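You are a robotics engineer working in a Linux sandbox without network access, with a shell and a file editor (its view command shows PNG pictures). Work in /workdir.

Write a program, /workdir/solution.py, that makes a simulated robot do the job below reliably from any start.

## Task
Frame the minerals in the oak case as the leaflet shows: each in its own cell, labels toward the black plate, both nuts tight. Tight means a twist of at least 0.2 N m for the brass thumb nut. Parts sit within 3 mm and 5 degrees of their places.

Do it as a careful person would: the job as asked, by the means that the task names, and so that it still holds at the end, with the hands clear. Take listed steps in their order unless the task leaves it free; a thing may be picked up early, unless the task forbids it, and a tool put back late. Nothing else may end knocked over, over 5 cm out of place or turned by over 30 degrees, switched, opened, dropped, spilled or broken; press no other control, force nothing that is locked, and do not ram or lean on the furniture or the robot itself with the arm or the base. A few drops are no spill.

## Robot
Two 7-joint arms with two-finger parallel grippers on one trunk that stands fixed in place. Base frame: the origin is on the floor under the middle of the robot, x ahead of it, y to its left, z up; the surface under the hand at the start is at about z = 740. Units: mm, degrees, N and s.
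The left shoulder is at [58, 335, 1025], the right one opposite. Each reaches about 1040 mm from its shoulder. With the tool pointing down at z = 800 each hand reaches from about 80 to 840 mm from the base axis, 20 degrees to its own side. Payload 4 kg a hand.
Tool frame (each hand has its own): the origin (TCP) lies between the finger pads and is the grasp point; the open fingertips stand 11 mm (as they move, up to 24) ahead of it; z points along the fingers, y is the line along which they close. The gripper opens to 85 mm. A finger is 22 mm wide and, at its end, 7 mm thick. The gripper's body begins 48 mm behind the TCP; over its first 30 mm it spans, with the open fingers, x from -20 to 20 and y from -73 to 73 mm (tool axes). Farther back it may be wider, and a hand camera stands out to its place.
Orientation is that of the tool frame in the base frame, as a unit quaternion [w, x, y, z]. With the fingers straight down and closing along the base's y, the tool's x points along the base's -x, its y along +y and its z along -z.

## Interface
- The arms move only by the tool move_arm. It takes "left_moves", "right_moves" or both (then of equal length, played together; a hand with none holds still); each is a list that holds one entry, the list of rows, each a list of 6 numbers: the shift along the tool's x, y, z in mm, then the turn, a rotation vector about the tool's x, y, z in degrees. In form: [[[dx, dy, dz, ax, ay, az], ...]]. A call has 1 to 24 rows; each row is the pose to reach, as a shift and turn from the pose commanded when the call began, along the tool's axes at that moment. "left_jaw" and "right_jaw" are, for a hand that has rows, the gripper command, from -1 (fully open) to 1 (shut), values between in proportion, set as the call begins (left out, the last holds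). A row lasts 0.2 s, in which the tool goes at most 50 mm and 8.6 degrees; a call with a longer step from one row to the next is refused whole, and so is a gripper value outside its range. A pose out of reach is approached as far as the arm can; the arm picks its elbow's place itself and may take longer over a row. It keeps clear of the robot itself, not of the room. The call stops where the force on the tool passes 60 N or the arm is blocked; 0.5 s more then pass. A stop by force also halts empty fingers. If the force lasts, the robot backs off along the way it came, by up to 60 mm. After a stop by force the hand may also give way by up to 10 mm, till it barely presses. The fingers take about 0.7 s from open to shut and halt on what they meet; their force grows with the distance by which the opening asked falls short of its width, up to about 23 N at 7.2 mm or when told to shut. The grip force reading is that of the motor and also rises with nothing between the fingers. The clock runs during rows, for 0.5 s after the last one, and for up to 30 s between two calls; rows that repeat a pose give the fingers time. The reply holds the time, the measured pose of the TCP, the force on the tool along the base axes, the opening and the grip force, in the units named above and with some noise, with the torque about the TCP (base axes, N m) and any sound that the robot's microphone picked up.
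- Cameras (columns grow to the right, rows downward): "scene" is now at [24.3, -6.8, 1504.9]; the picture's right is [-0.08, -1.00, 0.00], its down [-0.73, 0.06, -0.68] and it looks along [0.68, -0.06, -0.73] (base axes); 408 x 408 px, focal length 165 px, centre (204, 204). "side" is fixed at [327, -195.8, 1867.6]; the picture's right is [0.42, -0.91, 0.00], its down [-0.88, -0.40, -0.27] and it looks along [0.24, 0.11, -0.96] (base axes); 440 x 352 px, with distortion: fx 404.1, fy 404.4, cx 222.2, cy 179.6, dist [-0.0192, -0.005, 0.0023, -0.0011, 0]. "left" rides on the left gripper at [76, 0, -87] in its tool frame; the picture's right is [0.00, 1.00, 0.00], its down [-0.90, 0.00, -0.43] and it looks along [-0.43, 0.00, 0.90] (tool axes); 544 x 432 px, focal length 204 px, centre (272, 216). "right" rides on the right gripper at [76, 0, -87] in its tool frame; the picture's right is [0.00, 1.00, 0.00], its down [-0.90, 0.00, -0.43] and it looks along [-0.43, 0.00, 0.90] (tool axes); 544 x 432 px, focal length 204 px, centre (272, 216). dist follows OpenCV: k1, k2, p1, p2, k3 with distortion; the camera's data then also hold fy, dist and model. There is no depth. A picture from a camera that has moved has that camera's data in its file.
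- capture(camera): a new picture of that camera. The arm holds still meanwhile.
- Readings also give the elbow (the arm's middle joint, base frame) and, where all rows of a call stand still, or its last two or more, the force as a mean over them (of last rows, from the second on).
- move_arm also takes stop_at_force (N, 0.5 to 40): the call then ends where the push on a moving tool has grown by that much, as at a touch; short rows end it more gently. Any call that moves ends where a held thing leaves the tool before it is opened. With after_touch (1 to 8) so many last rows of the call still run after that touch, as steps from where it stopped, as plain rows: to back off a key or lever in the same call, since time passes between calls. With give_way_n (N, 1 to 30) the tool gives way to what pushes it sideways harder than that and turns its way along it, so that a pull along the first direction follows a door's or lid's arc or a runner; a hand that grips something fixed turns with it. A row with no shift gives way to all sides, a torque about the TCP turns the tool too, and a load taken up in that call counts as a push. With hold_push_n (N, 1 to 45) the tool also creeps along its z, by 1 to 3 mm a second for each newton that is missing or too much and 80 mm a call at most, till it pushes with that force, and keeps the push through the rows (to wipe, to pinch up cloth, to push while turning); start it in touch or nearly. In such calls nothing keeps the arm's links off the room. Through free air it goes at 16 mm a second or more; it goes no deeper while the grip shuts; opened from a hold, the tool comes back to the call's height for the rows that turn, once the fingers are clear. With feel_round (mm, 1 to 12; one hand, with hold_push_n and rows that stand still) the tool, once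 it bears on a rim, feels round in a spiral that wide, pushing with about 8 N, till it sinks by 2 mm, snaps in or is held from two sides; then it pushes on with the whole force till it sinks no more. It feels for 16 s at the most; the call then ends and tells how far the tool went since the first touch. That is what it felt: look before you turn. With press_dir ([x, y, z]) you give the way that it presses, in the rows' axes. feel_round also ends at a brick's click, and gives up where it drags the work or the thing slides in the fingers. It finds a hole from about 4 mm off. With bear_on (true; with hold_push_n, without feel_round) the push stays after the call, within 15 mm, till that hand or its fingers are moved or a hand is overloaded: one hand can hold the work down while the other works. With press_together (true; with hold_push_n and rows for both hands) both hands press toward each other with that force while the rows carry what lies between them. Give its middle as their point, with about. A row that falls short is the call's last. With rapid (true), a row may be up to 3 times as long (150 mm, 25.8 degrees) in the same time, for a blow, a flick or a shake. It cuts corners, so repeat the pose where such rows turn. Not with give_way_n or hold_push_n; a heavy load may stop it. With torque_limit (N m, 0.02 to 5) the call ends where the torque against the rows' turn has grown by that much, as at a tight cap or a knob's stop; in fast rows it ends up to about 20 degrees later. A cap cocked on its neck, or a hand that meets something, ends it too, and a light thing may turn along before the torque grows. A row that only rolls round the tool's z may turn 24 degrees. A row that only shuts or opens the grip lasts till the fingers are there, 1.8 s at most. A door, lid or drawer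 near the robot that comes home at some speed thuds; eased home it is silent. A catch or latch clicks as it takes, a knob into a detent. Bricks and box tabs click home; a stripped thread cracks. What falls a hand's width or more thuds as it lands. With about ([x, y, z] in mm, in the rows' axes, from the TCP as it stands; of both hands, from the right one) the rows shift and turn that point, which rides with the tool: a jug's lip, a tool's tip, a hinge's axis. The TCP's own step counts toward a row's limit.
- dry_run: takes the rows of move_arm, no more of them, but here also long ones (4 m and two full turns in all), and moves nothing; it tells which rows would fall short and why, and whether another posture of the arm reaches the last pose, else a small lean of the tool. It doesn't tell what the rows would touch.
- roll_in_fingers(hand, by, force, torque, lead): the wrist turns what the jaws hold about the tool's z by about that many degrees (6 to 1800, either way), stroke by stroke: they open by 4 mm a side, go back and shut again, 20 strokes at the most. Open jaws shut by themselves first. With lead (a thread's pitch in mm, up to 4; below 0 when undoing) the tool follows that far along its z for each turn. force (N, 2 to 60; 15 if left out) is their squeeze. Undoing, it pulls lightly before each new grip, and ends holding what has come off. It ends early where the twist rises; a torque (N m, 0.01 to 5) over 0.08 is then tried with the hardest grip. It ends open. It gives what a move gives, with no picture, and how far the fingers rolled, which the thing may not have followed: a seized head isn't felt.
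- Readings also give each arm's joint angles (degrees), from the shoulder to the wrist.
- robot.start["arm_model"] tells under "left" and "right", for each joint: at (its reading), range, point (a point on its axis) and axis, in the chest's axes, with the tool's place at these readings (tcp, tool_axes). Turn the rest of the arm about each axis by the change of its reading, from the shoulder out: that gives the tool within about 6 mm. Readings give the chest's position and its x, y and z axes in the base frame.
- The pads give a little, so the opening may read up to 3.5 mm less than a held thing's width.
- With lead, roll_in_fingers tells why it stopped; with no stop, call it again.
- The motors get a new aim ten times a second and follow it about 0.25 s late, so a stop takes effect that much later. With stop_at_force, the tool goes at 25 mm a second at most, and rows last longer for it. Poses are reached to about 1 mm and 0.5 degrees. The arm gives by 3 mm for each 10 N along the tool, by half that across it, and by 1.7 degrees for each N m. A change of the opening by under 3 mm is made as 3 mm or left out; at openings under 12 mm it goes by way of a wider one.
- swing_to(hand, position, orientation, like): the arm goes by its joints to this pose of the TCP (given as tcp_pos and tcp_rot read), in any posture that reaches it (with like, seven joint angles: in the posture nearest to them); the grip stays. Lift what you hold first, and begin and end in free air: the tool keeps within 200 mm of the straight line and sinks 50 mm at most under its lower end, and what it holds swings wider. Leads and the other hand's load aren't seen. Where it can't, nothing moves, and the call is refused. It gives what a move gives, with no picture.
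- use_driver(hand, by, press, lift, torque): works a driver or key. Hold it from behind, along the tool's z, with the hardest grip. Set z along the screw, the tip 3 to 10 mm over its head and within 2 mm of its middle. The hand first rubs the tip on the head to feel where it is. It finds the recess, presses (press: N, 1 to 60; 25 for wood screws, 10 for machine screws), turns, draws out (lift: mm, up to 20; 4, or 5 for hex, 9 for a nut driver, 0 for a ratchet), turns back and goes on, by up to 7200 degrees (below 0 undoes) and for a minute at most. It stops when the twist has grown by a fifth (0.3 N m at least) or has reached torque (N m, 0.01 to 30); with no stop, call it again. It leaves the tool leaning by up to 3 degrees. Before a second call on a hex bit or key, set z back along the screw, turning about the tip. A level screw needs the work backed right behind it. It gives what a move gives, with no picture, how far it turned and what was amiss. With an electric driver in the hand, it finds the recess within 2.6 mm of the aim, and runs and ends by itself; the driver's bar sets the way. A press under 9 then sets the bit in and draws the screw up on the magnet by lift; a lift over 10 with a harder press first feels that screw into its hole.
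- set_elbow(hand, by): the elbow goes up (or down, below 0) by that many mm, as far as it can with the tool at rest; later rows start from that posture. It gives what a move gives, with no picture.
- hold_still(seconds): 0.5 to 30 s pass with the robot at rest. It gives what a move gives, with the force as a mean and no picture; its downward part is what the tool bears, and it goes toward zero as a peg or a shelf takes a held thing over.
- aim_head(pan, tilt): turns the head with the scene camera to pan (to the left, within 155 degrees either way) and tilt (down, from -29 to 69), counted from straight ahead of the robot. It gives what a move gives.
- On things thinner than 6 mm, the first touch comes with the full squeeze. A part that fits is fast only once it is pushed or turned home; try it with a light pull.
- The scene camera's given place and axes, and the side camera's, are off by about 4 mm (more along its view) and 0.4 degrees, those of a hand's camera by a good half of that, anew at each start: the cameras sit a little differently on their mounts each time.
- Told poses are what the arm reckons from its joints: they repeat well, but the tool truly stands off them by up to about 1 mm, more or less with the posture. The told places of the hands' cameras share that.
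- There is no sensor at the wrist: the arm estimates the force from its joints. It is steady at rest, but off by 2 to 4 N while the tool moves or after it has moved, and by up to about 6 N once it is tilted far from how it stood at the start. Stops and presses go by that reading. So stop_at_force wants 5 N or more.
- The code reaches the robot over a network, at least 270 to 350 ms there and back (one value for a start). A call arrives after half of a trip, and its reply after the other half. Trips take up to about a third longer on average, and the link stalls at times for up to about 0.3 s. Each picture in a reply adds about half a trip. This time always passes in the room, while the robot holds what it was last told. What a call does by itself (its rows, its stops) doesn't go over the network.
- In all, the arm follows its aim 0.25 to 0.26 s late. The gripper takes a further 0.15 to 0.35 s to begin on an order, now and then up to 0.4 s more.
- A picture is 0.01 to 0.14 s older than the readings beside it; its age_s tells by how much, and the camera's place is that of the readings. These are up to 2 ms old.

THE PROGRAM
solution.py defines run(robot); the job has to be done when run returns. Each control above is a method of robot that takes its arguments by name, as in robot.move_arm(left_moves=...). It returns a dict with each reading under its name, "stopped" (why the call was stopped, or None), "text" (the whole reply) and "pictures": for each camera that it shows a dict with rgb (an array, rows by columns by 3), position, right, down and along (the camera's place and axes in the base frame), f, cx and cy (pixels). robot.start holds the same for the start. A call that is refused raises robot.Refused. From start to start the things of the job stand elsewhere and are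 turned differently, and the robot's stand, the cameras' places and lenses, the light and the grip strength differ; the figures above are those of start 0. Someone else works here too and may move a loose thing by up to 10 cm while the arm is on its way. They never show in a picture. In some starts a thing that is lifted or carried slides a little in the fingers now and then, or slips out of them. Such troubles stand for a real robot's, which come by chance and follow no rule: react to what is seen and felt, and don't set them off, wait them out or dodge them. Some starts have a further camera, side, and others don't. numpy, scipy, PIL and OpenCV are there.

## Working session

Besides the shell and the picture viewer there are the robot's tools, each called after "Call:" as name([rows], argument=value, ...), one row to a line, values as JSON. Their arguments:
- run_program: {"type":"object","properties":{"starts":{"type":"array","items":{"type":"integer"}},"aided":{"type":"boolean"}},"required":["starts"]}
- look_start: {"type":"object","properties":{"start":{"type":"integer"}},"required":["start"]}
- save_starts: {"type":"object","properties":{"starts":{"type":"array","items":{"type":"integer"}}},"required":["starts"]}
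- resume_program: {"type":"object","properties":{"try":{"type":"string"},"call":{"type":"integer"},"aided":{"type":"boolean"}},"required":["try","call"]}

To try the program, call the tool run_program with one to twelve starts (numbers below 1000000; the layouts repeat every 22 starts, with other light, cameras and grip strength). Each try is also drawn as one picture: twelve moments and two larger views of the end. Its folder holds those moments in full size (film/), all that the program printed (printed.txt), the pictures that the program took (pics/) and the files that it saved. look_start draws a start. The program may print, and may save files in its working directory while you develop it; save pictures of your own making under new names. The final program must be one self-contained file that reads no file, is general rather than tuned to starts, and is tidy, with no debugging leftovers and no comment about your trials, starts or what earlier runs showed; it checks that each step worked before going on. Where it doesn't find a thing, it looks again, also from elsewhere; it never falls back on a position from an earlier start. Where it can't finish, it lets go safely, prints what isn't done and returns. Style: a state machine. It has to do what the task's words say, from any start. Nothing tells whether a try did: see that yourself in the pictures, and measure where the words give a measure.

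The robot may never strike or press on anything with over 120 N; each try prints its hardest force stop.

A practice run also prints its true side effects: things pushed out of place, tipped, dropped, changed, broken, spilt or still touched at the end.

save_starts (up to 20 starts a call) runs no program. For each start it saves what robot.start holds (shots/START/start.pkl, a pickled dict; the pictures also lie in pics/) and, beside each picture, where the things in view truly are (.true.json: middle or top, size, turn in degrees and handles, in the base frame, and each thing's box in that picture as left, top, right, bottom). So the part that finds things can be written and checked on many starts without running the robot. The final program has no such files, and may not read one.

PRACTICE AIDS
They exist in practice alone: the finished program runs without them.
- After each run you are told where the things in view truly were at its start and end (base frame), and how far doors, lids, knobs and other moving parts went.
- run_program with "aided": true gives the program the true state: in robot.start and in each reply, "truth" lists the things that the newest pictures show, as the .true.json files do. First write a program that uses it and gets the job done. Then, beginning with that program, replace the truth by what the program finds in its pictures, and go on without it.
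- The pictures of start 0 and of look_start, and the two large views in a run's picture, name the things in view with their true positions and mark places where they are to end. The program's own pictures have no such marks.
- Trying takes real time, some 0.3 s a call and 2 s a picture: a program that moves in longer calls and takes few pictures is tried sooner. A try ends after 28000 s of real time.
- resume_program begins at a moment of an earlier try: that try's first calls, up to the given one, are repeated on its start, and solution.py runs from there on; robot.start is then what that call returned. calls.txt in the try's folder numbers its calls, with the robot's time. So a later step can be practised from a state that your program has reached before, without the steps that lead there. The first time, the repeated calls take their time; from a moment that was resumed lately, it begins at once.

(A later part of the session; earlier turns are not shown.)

View /workdir/v/a.png

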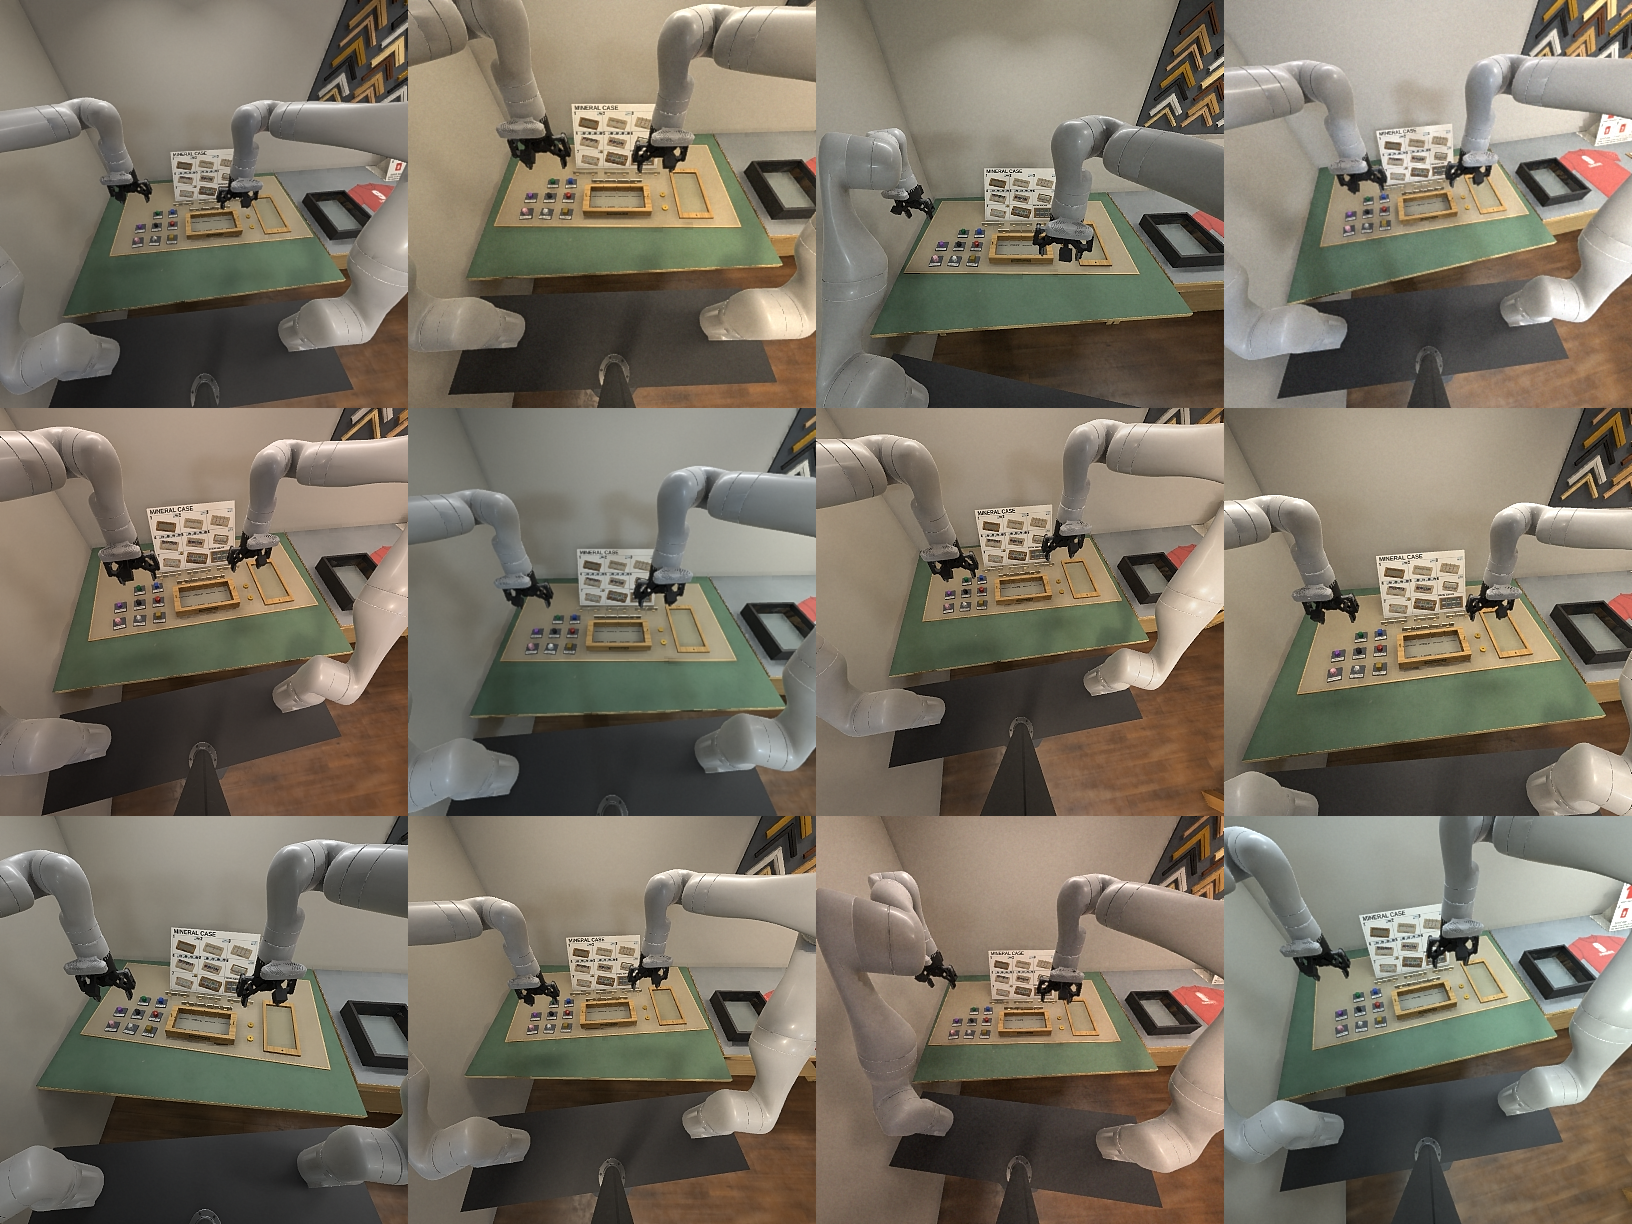

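Call:
look_start(start=2)

```text
time: 0.0
left_tcp_pos: [548.0, 515.7, 1002.0]
left_tcp_rot: [0.0, 0.0, 1.0, 0.0]
left_ft_force: [0.0, 0.0, 0.0]
left_ft_torque: [0.0, 0.0, 0.0]
left_gripper_width: 85.1
left_finger_force: 0.1
left_joint angles: [0.1, 33.8, 37.9, 73.7, -20.4, 79.3, -143.3]
left_elbow: [296.9, 335.9, 1372.0]
right_tcp_pos: [374.2, -37.0, 1098.7]
right_tcp_rot: [0.0, 0.0, 1.0, 0.0]
right_ft_force: [0.0, 0.0, 0.0]
right_ft_torque: [0.0, 0.0, 0.0]
right_gripper_width: 85.1
right_finger_force: 0.1
right_joint angles: [40.5, 16.1, -3.3, 77.7, 0.9, 86.2, 136.3]
right_elbow: [151.9, -258.0, 1429.1]
chest position: [0.1, -0.0, 1024.9]
chest axes: [[1.0, -0.0001, 0.0], [0.0001, 1.0, 0.0], [0.0, 0.0, 1.0]]
head pan, tilt: [9.5, 38.3]
pictures: runs/003_start2/pics/000_scene.png, runs/003_start2/pics/000_right.png, runs/003_start2/pics/000_left.png, runs/003_start2/pics/000_side.png
```

View /workdir/runs/003_start2/pics/000_right.png

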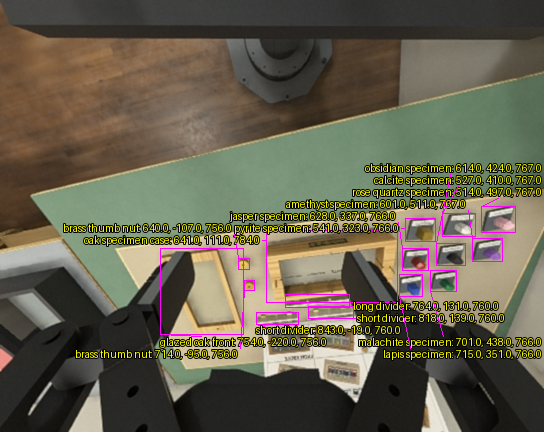

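View /workdir/runs/003_start2/pics/000_side.png

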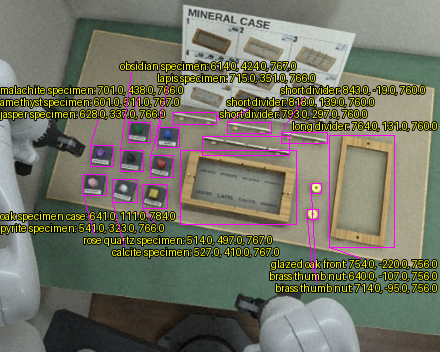

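```bash
cd /workdir; cat > lib0.py <<'E'
import numpy as np, cv2, pickle
from scipy.spatial.transform import Rotation as Rot
DOWN = np.diag([-1.0, 1.0, -1.0])
def rz(d): return Rot.from_euler('z', d, degrees=True).as_matrix()
def ry(d): return Rot.from_euler('y', d, degrees=True).as_matrix()
def rx(d): return Rot.from_euler('x', d, degrees=True).as_matrix()
def qmat(q): return Rot.from_quat([q[1], q[2], q[3], q[0]]).as_matrix()
class Arm:
    def __init__(s, robot, side):
        s.r, s.side = robot, side
        s.take(robot.start); s.p, s.R = s.mp.copy(), s.mR.copy()
    def take(s, rep):
        s.rep = rep
        s.mp = np.array(rep[s.side+'_tcp_pos'], float); s.mR = qmat(rep[s.side+'_tcp_rot'])
        s.f = np.array(rep[s.side+'_ft_force']); s.tq = np.array(rep[s.side+'_ft_torque']); s.w = rep[s.side+'_gripper_width']
    def go(s, p=None, R=None, step=40, turn=8, jaw=None, hold=0, log=True, **kw):
        p = s.p if p is None else np.array(p, float); R = s.R if R is None else R
        while True:
            d = s.R.T @ (p - s.p); rv = Rot.from_matrix(s.R.T @ R).as_rotvec(degrees=True)
            n = max(1, int(np.ceil(max(np.linalg.norm(d)/step, np.linalg.norm(rv)/turn))))
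            m = min(n, 24-hold)
            rows = [list(np.r_[d, rv]*(i+1)/n) for i in range(m)]
            rows += [rows[-1]]*hold
            a = {s.side+'_moves': [[[float(x) for x in r] for r in rows]]}
            if jaw is not None: a[s.side+'_jaw'] = float(jaw)
            rep = s.r.move_arm(**a, **kw); s.take(rep)
            if rep['stopped']:
                s.p, s.R = s.mp.copy(), s.mR.copy()
            else:
                s.p = s.p + s.R @ (d*m/n); s.R = s.R @ Rot.from_rotvec(rv*m/n, degrees=True).as_matrix()
            if log: print(s.side, 't', rep['time'], 'cmd', s.p.round(1), 'at', s.mp, 'dR', Rot.from_matrix(s.R.T@s.mR).as_rotvec(degrees=True).round(1), 'F', s.f, 'T', s.tq, 'w', s.w, rep[s.side+'_finger_force'], rep['stopped'], list(rep['pictures']))
            if rep['stopped'] or m == n: return rep
    def shot(s):
        return s.r.capture(camera=s.side)['pictures'][s.side]
    def cam_at(s, c, R):
        return s.go(np.array(c) - R @ np.array([76, 0, -87.]), R)
E
cat > e1.py <<'E'
def run(robot):
    L, Rr = Arm(robot,'left'), Arm(robot,'right')
    print(robot.start.get('truth'))
    Rr.go([430,-400,1050])
    print(Rr.rep['text'])
    # leaflet
    for c,t in [((600,-100,1020),-45),((690,-40,960),-55),((690,-170,960),-55),((740,-170,1000),-55),((740,-40,1000),-55)]:
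        Rr.cam_at(c, ry(t)@DOWN); Rr.shot()
    Rr.go([600,-104,950],DOWN)
    for p in [(600,-104,880),(600,-104+100,860),(600,-104-100,860),(730,-104,860),(580,-320,820),(660,-448,880),(560,-448,820)]:
        Rr.go(p,DOWN); Rr.shot()
    Rr.go([430,-400,1050])
    for p in [(600,208,880),(520,208,820),(700,120,830)]:
        L.go(p,DOWN); L.shot()
E
cat lib0.py e1.py > solution.py
```

```text
(no output)
```

Call:
run_program(starts=[0], aided=true)

```text
start 0: the program ran to its end; ended at 45 s after 33 calls; force stops 0; side effects: none; picture: runs/004_start0/film.png
truly, at the start (base frame, mm): oak specimen case middle [563.0, -104.0, 784.0], turned -89.0 degrees; long divider middle [688.0, -102.0, 760.0], turned -89.0 degrees; short divider middle [741.0, 58.0, 760.0], turned -89.0 degrees; short divider middle [743.0, -102.0, 760.0], turned -89.0 degrees; short divider middle [746.0, -262.0, 760.0], turned -89.0 degrees; amethyst specimen middle [580.0, 297.0, 767.0], turned -86.0 degrees; pyrite specimen middle [495.0, 120.0, 766.0], turned -93.0 degrees; malachite specimen middle [670.0, 210.0, 766.0], turned -87.0 degrees; rose quartz specimen middle [492.0, 296.0, 767.0], turned -84.0 degrees; jasper specimen middle [583.0, 121.0, 766.0], turned -91.0 degrees; lapis specimen middle [671.0, 122.0, 766.0], turned -85.0 degrees; calcite specimen middle [494.0, 208.0, 767.0], turned -94.0 degrees; obsidian specimen middle [582.0, 209.0, 767.0], turned -88.0 degrees; glazed oak front middle [629.0, -448.0, 756.0], turned 1.0 degrees; brass thumb nut middle [532.0, -320.0, 756.0], turned -89.0 degrees; brass thumb nut middle [607.0, -319.0, 756.0], turned -89.0 degrees
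truly, at the end (base frame, mm): oak specimen case middle [563.0, -104.0, 784.0], turned -89.0 degrees; long divider middle [688.0, -102.0, 760.0], turned -89.0 degrees; short divider middle [741.0, 58.0, 760.0], turned -89.0 degrees; short divider middle [743.0, -102.0, 760.0], turned -89.0 degrees; short divider middle [746.0, -262.0, 760.0], turned -89.0 degrees; amethyst specimen middle [580.0, 297.0, 767.0], turned -86.0 degrees; pyrite specimen middle [495.0, 120.0, 766.0], turned -93.0 degrees; malachite specimen middle [670.0, 210.0, 766.0], turned -87.0 degrees; rose quartz specimen middle [492.0, 296.0, 767.0], turned -84.0 degrees; jasper specimen middle [583.0, 121.0, 766.0], turned -91.0 degrees; lapis specimen middle [671.0, 122.0, 766.0], turned -85.0 degrees; calcite specimen middle [494.0, 208.0, 767.0], turned -94.0 degrees; obsidian specimen middle [582.0, 209.0, 767.0], turned -88.0 degrees; glazed oak front middle [629.0, -448.0, 756.0], turned 1.0 degrees; brass thumb nut middle [532.0, -320.0, 756.0], turned -89.0 degrees; brass thumb nut middle [607.0, -319.0, 756.0], turned -89.0 degrees
 1024.6]
chest axes: [[1.0, 0.0, 0.0], [0.0, 1.0, 0.0], [0.0, 0.0, 1.0]]
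head pan, tilt: [-4.8, 47.1]
right t 5.3 cmd [ 715.3 -100.  1012.2] at [ 715.   -99.9 1011.5] dR [-0.   0.2 -0.1] F [ 0.4  1.7 -1. ] T [-0.3   0.05 -0.15] w 85.1 0.0 None []
right t 7.4 cmd [804.9 -40.  972.4] at [804.5 -39.4 971.5] dR [ 0.2  0.3 -0.1] F [ 0.5  0.7 -0.6] T [-0.11  0.17 -0.14] w 85.1 0.1 None []
right t 9.6 cmd [ 804.9 -170.   972.4] at [ 804.  -169.7  971.9] dR [ 0.   0.2 -0.2] F [-1.4  1.4 -0.3] T [-0.18  0.03 -0.3 ] w 85.1 0.0 None []
right t 11.5 cmd [ 854.9 -170.  1012.4] at [ 854.3 -170.4 1011.6] dR [ 0.2  0.4 -0.1] F [ 0.1  2.4 -0.6] T [-0.29  0.17 -0.25] w 85.1 0.1 None []
right t 14.4 cmd [ 854.9  -40.  1012.4] at [ 854.9  -39.6 1012.8] dR [ 0.1  0.2 -0.1] F [0.9 0.7 0. ] T [-0.12  0.17 -0.16] w 85.1 0.0 None []
right t 17.3 cmd [ 600. -104.  950.] at [ 599.9 -104.4  950.9] dR [-0.1 -0.3  0. ] F [-1.6 -0.2  0.8] T [ 0.04 -0.27 -0.01] w 85.1 0.0 None []
right t 19.3 cmd [ 600. -104.  880.] at [ 600.  -104.3  880. ] dR [-0.1  0.1 -0. ] F [-2.7 -0.1  1. ] T [-0.03 -0.41 -0.04] w 85.1 0.1 None []
right t 21.2 cmd [600.  -4. 860.] at [599.7  -3.6 859.6] dR [0.1 0.1 0. ] F [-1.9 -1.1  2.9] T [ 0.15 -0.39 -0.06] w 85.1 0.1 None []
right t 23.6 cmd [ 600. -204.  860.] at [ 599.7 -204.   860.8] dR [-0.3  0.  -0.1] F [-1.7  0.   0.7] T [ 0.03 -0.27 -0.09] w 85.1 0.1 None []
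right t 26.2 cmd [ 730. -104.  860.] at [ 728.8 -104.1  859.6] dR [-0.1  0.2 -0.1] F [-2.6  1.   2. ] T [-0.13 -0.41 -0.03] w 85.1 0.0 None []
right t 29.9 cmd [ 580. -320.  820.] at [ 579.9 -319.5  820. ] dR [-0.1  0.1 -0. ] F [-2.9  0.   0.9] T [-0.12 -0.32  0.06] w 85.1 0.1 None []
right t 32.2 cmd [ 660. -448.  880.] at [ 660.3 -447.6  879.6] dR [-0.3  0.2 -0. ] F [-3.1 -0.6  1.4] T [ 0.13 -0.44 -0.07] w 85.1 0.1 None []
right t 34.4 cmd [ 560. -448.  820.] at [ 559.6 -447.1  819.6] dR [-0.  -0.1 -0. ] F [-1.5 -0.7  1.6] T [ 0.18 -0.16  0.07] w 85.1 0.1 None []
right t 38.0 cmd [ 430. -400. 1050.] at [ 429.9 -400.1 1049.9] dR [-0.1 -0.  -0. ] F [-3.  -0.6  2.2] T [ 0.13 -0.48  0.01] w 85.1 0.1 None []
left t 40.2 cmd [600. 208. 880.] at [600.3 207.5 879.8] dR [0.  0.  0.1] F [-1.4  1.1  2.1] T [-0.39 -0.13 -0.13] w 85.1 0.1 None []
left t 42.2 cmd [520. 208. 820.] at [519.5 208.1 820.1] dR [ 0.  -0.3  0. ] F [-0.3 -0.8  2. ] T [-0.03 -0.05 -0.2 ] w 85.1 0.0 None []
left t 44.8 cmd [700. 120. 830.] at [700.3 119.4 830.1] dR [0.  0.2 0.1] F [-1.6 -0.4  1.9] T [-0.08 -0.07 -0.09] w 85.1 0.2 None []
```

```bash
cd /workdir; ls runs/004_start0 runs/004_start0/pics runs/004_start0/film; cat runs/004_start0/calls.txt | head -20; head -c 5000 runs/004_start0/printed.txt | tail -c 2500
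cat > mont.py <<'E'
import sys,glob
from PIL import Image
def mont(files,out,cols=2,scale=1.5,rot=True,crop=None):
    ims=[Image.open(f).convert('RGB') for f in files]
    if crop: ims=[m.crop(crop) for m in ims]
    ims=[m.resize((int(m.width*scale),int(m.height*scale)),Image.BICUBIC) for m in ims]
    if rot: ims=[m.rotate(180) for m in ims]
    w=max(m.width for m in ims);h=max(m.height for m in ims)
    W=Image.new('RGB',(w*cols,h*((len(ims)+cols-1)//cols)))
    for i,m in enumerate(ims): W.paste(m,(w*(i%cols),h*(i//cols)))
    W.save(out)
E
python3 -c "
from mont import *
f=sorted(glob.glob('runs/004_start0/pics/*right.png'));print(f)
mont(f[1:5],'v/a.png',2,1.8)
"
```

```text
runs/004_start0:
calls.txt
film
film.png
pics
printed.txt
solution.py

runs/004_start0/film:
00_0s.png
01_5s.png
02_5s.png
03_11s.png
04_17s.png
05_24s.png
06_24s.png
07_30s.png
08_38s.png
09_45s.png
10_45s.png
11_45s.png

runs/004_start0/pics:
000_left.json
000_left.png
000_right.json
000_right.png
000_scene.json
000_scene.png
000_side.json
000_side.png
004_right.json
004_right.png
006_right.json
006_right.png
008_right.json
008_right.png
011_right.json
011_right.png
013_right.json
013_right.png
017_right.json
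017_right.png
019_right.json
019_right.png
022_right.json
022_right.png
024_right.json
024_right.png
027_right.json
027_right.png
029_right.json
029_right.png
031_right.json
031_right.png
035_left.json
035_left.png
037_left.json
037_left.png
040_left.json
040_left.png
1 2.2 s move_arm
2 5.3 s move_arm
3 5.6 s capture
4 7.4 s move_arm
5 7.8 s capture
6 9.6 s move_arm
7 9.9 s capture
8 11.5 s move_arm
9 11.8 s capture
10 14.4 s move_arm
11 14.8 s capture
12 17.3 s move_arm
13 19.3 s move_arm
14 19.6 s capture
15 21.2 s move_arm
16 21.6 s capture
17 23.6 s move_arm
18 23.9 s capture
19 26.2 s move_arm
20 26.6 s capture
 [496.1, 222.4, 1051.9]
left_tcp_rot: [0.0, 0.0, 1.0, -0.001]
left_ft_force: [-0.2, 0.3, 0.4]
left_ft_torque: [0.04, -0.06, -0.04]
left_gripper_width: 85.1
left_finger_force: 0.0
left_joint angles: [-22.4, 30.8, -60.9, 80.2, 26.7, 84.3, 142.5]
left_elbow: [250.9, 418.1, 1388.9]
right_tcp_pos: [430.1, -399.6, 1050.6]
right_tcp_rot: [0.002, 0.001, 1.0, 0.002]
right_ft_force: [-1.7, 0.0, -0.3]
right_ft_torque: [0.05, -0.2, 0.08]
right_gripper_width: 85.1
right_finger_force: 0.0
right_joint angles: [-54.0, 17.3, -56.5, 93.5, 14.6, 77.0, 175.3]
right_elbow: [123.9, -431.9, 1428.1]
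right joints allow a turn about the tool's z of: [360.0, -50.0]
chest position: [-0.1, -0.0, 1024.6]
chest axes: [[1.0, 0.0, 0.0], [0.0, 1.0, 0.0], [0.0, 0.0, 1.0]]
head pan, tilt: [-4.8, 47.1]
right t 5.3 cmd [ 715.3 -100.  1012.2] at [ 715.   -99.9 1011.5] dR [-0.   0.2 -0.1] F [ 0.4  1.7 -1. ] T [-0.3   0.05 -0.15] w 85.1 0.0 None []
right t 7.4 cmd [804.9 -40.  972.4] at [804.5 -39.4 971.5] dR [ 0.2  0.3 -0.1] F [ 0.5  0.7 -0.6] T [-0.11  0.17 -0.14] w 85.1 0.1 None []
right t 9.6 cmd [ 804.9 -170.   972.4] at [ 804.  -169.7  971.9] dR [ 0.   0.2 -0.2] F [-1.4  1.4 -0.3] T [-0.18  0.03 -0.3 ] w 85.1 0.0 None []
right t 11.5 cmd [ 854.9 -170.  1012.4] at [ 854.3 -170.4 1011.6] dR [ 0.2  0.4 -0.1] F [ 0.1  2.4 -0.6] T [-0.29  0.17 -0.25] w 85.1 0.1 None []
right t 14.4 cmd [ 854.9  -40.  1012.4] at [ 854.9  -39.6 1012.8] dR [ 0.1  0.2 -0.1] F [0.9 0.7 0. ] T [-0.12  0.17 -0.16] w 85.1 0.0 None []
right t 17.3 cmd [ 600. -104.  950.] at [ 599.9 -104.4  950.9] dR [-0.1 -0.3  0. ] F [-1.6 -0.2  0.8] T [ 0.04 -0.27 -0.01] w 85.1 0.0 None []
right t 19.3 cmd [ 600. -104.  880.] at [ 600.  -104.3  880. ] dR [-0.1  0.1 -0. ] F [-2.7 -0.1  1. ] T [-0.03 -0.41 -0.04] w 85.1 0.1 None []
right t 21.2 cmd [600.  -4. 860.] at [599.7  -3.6 859.6] dR [0.1 0.1 0. ] F [-1.9 -1.1  2.9] T [ 0.15 -0.39 -0.06] w 85.1 0.1 None []
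right t 23.6 cmd [ 600. -204.  860.] at [ 599.7 -204.   860.8] dR [-0.3  0.  -0.1] F [-1.7  0.   0.7] T [ 0.03 -0.27 -0.09] w 85.1 0.1 None []
right t 26.2 cmd [ 730. -104.  860.] at [ 728.8 -104.1  859.6] dR [-0.1  0.2 -0.1] F [-2.6  1.   2. ] T [-0.13 -0.41 -0.03] w 85.1 0.0 None []
right t 29.9 cmd [ 580. -320.  820.] at [ 579.9 -319.5  820. ] dR [-0.1  0.1 -0. ] F [-2.9  0.   0.9] T [-0.12 -0.32  0.06] w 85.1 0.1 None []
right t 32.2 cmd [ 660. -448.  880.] at [ 660.3 -447.6  879.6] dR [-0.3  0.2 -0. ] F [-3.1 -0.6  1.4] T [ 0.13 -0.44 -0.07] w 85.1 0.1 None []
right t 34.4 ['runs/004_start0/pics/000_right.png', 'runs/004_start0/pics/004_right.png', 'runs/004_start0/pics/006_right.png', 'runs/004_start0/pics/008_right.png', 'runs/004_start0/pics/011_right.png', 'runs/004_start0/pics/013_right.png', 'runs/004_start0/pics/017_right.png', 'runs/004_start0/pics/019_right.png', 'runs/004_start0/pics/022_right.png', 'runs/004_start0/pics/024_right.png', 'runs/004_start0/pics/027_right.png', 'runs/004_start0/pics/029_right.png', 'runs/004_start0/pics/031_right.png']
```

View /workdir/v/a.png

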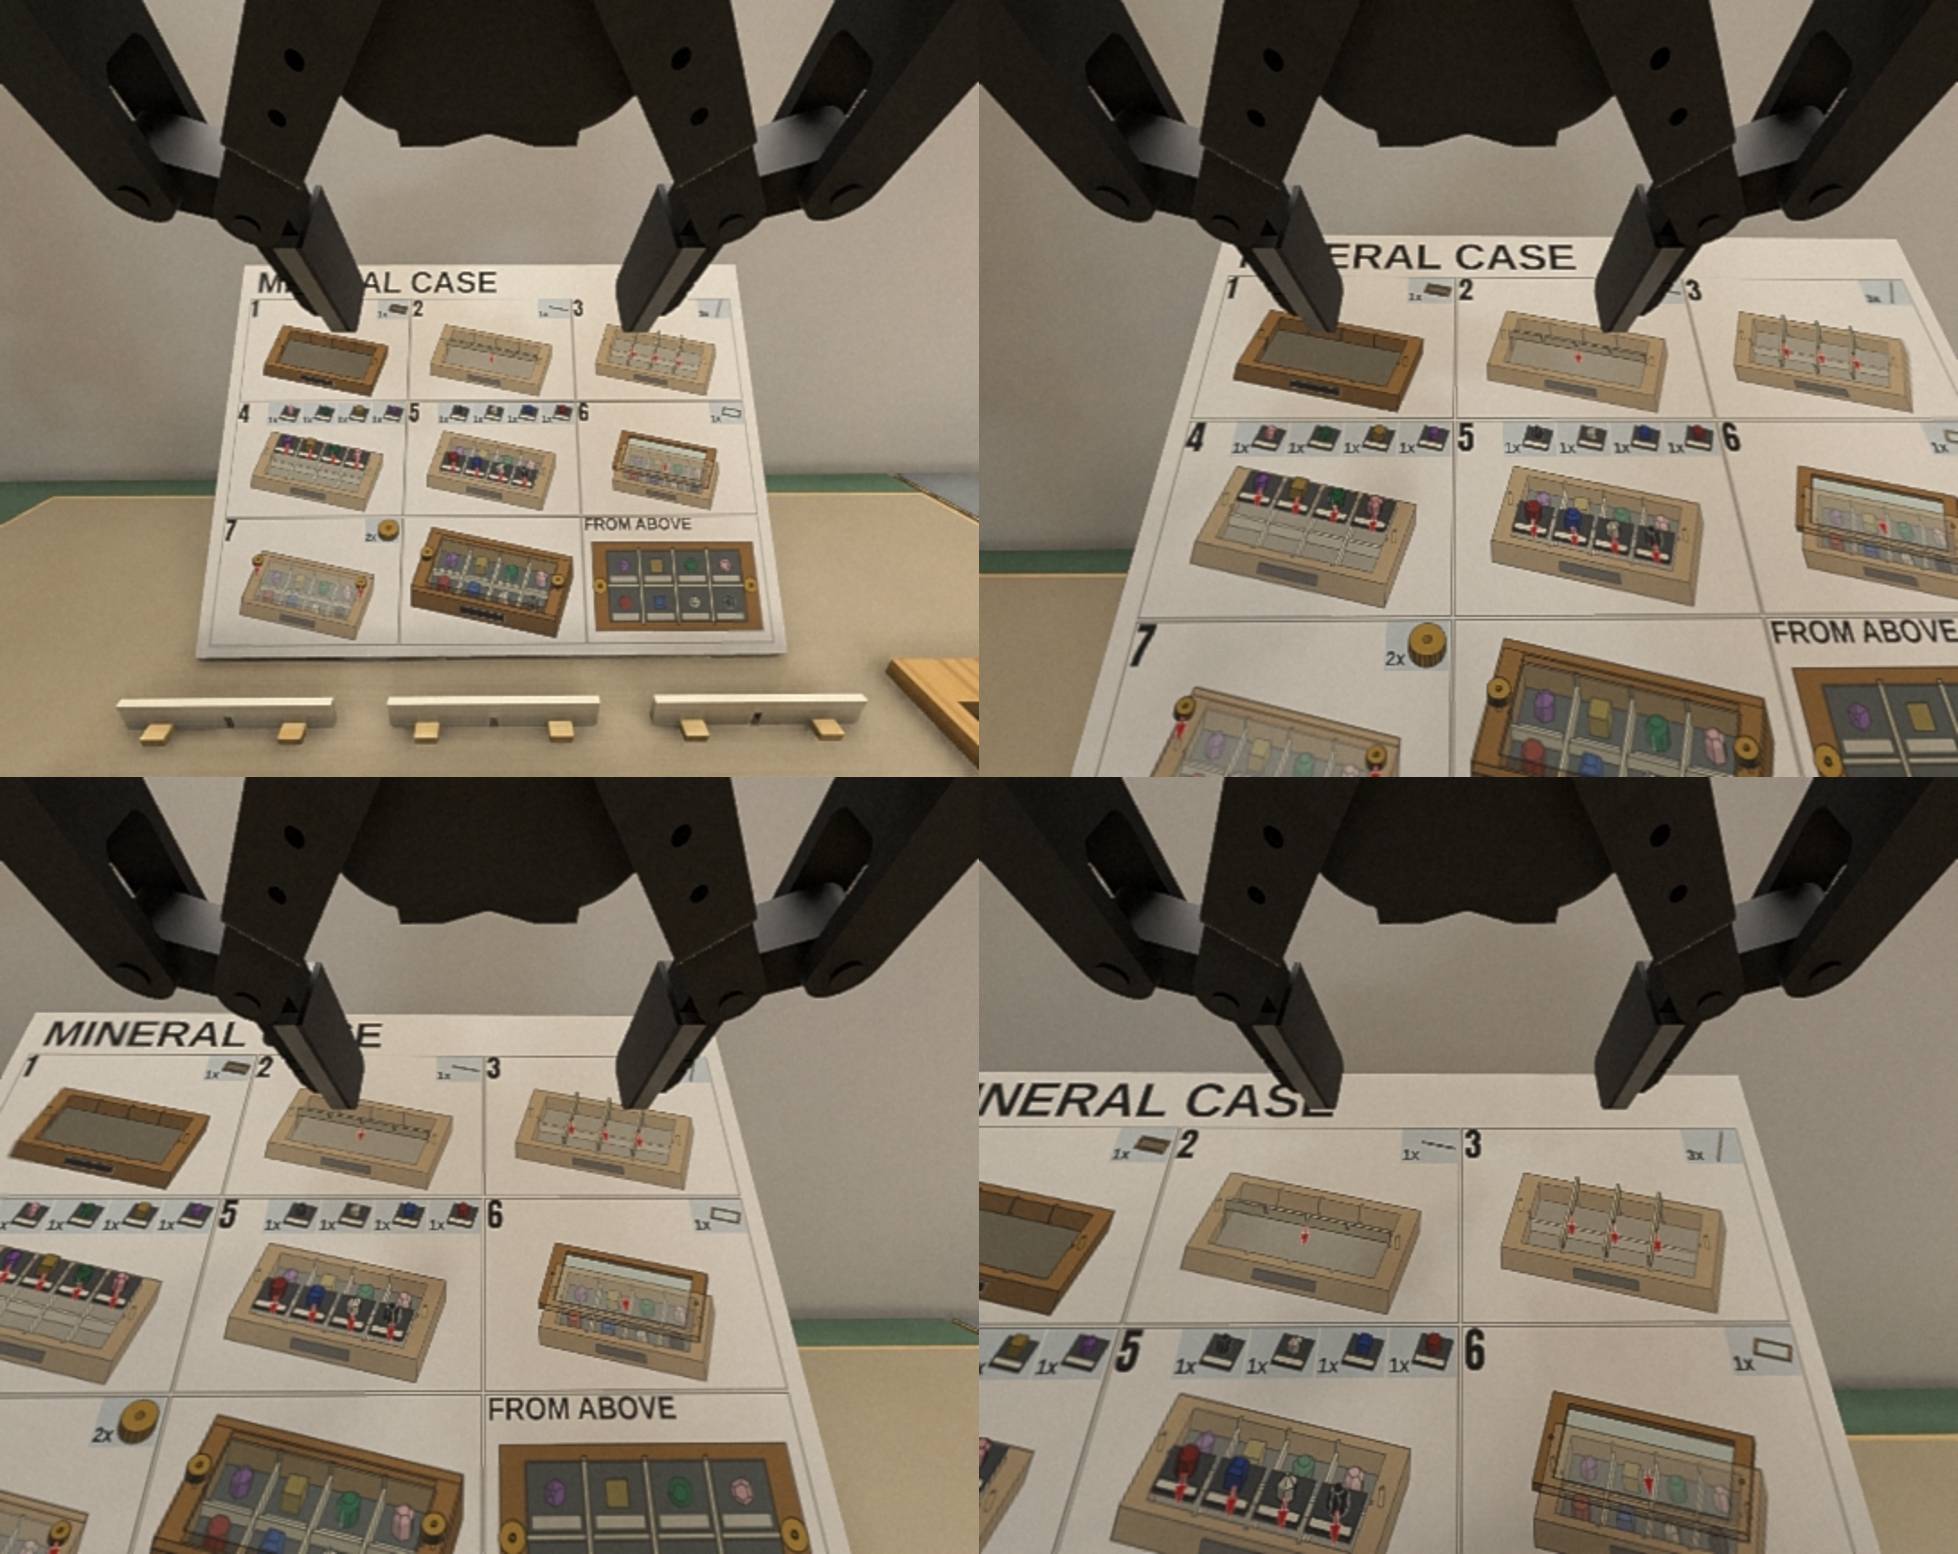

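```bash
cd /workdir; python3 -c "
from mont import *
f=sorted(glob.glob('runs/004_start0/pics/*right.png'))
mont(f[6:10],'v/a.png',2,1.8,crop=(0,0,544,340))
mont(f[10:13]+sorted(glob.glob('runs/004_start0/pics/*left.png'))[1:],'v/b.png',2,1.8,crop=(0,0,544,340))
"
```

```text
(no output)
```

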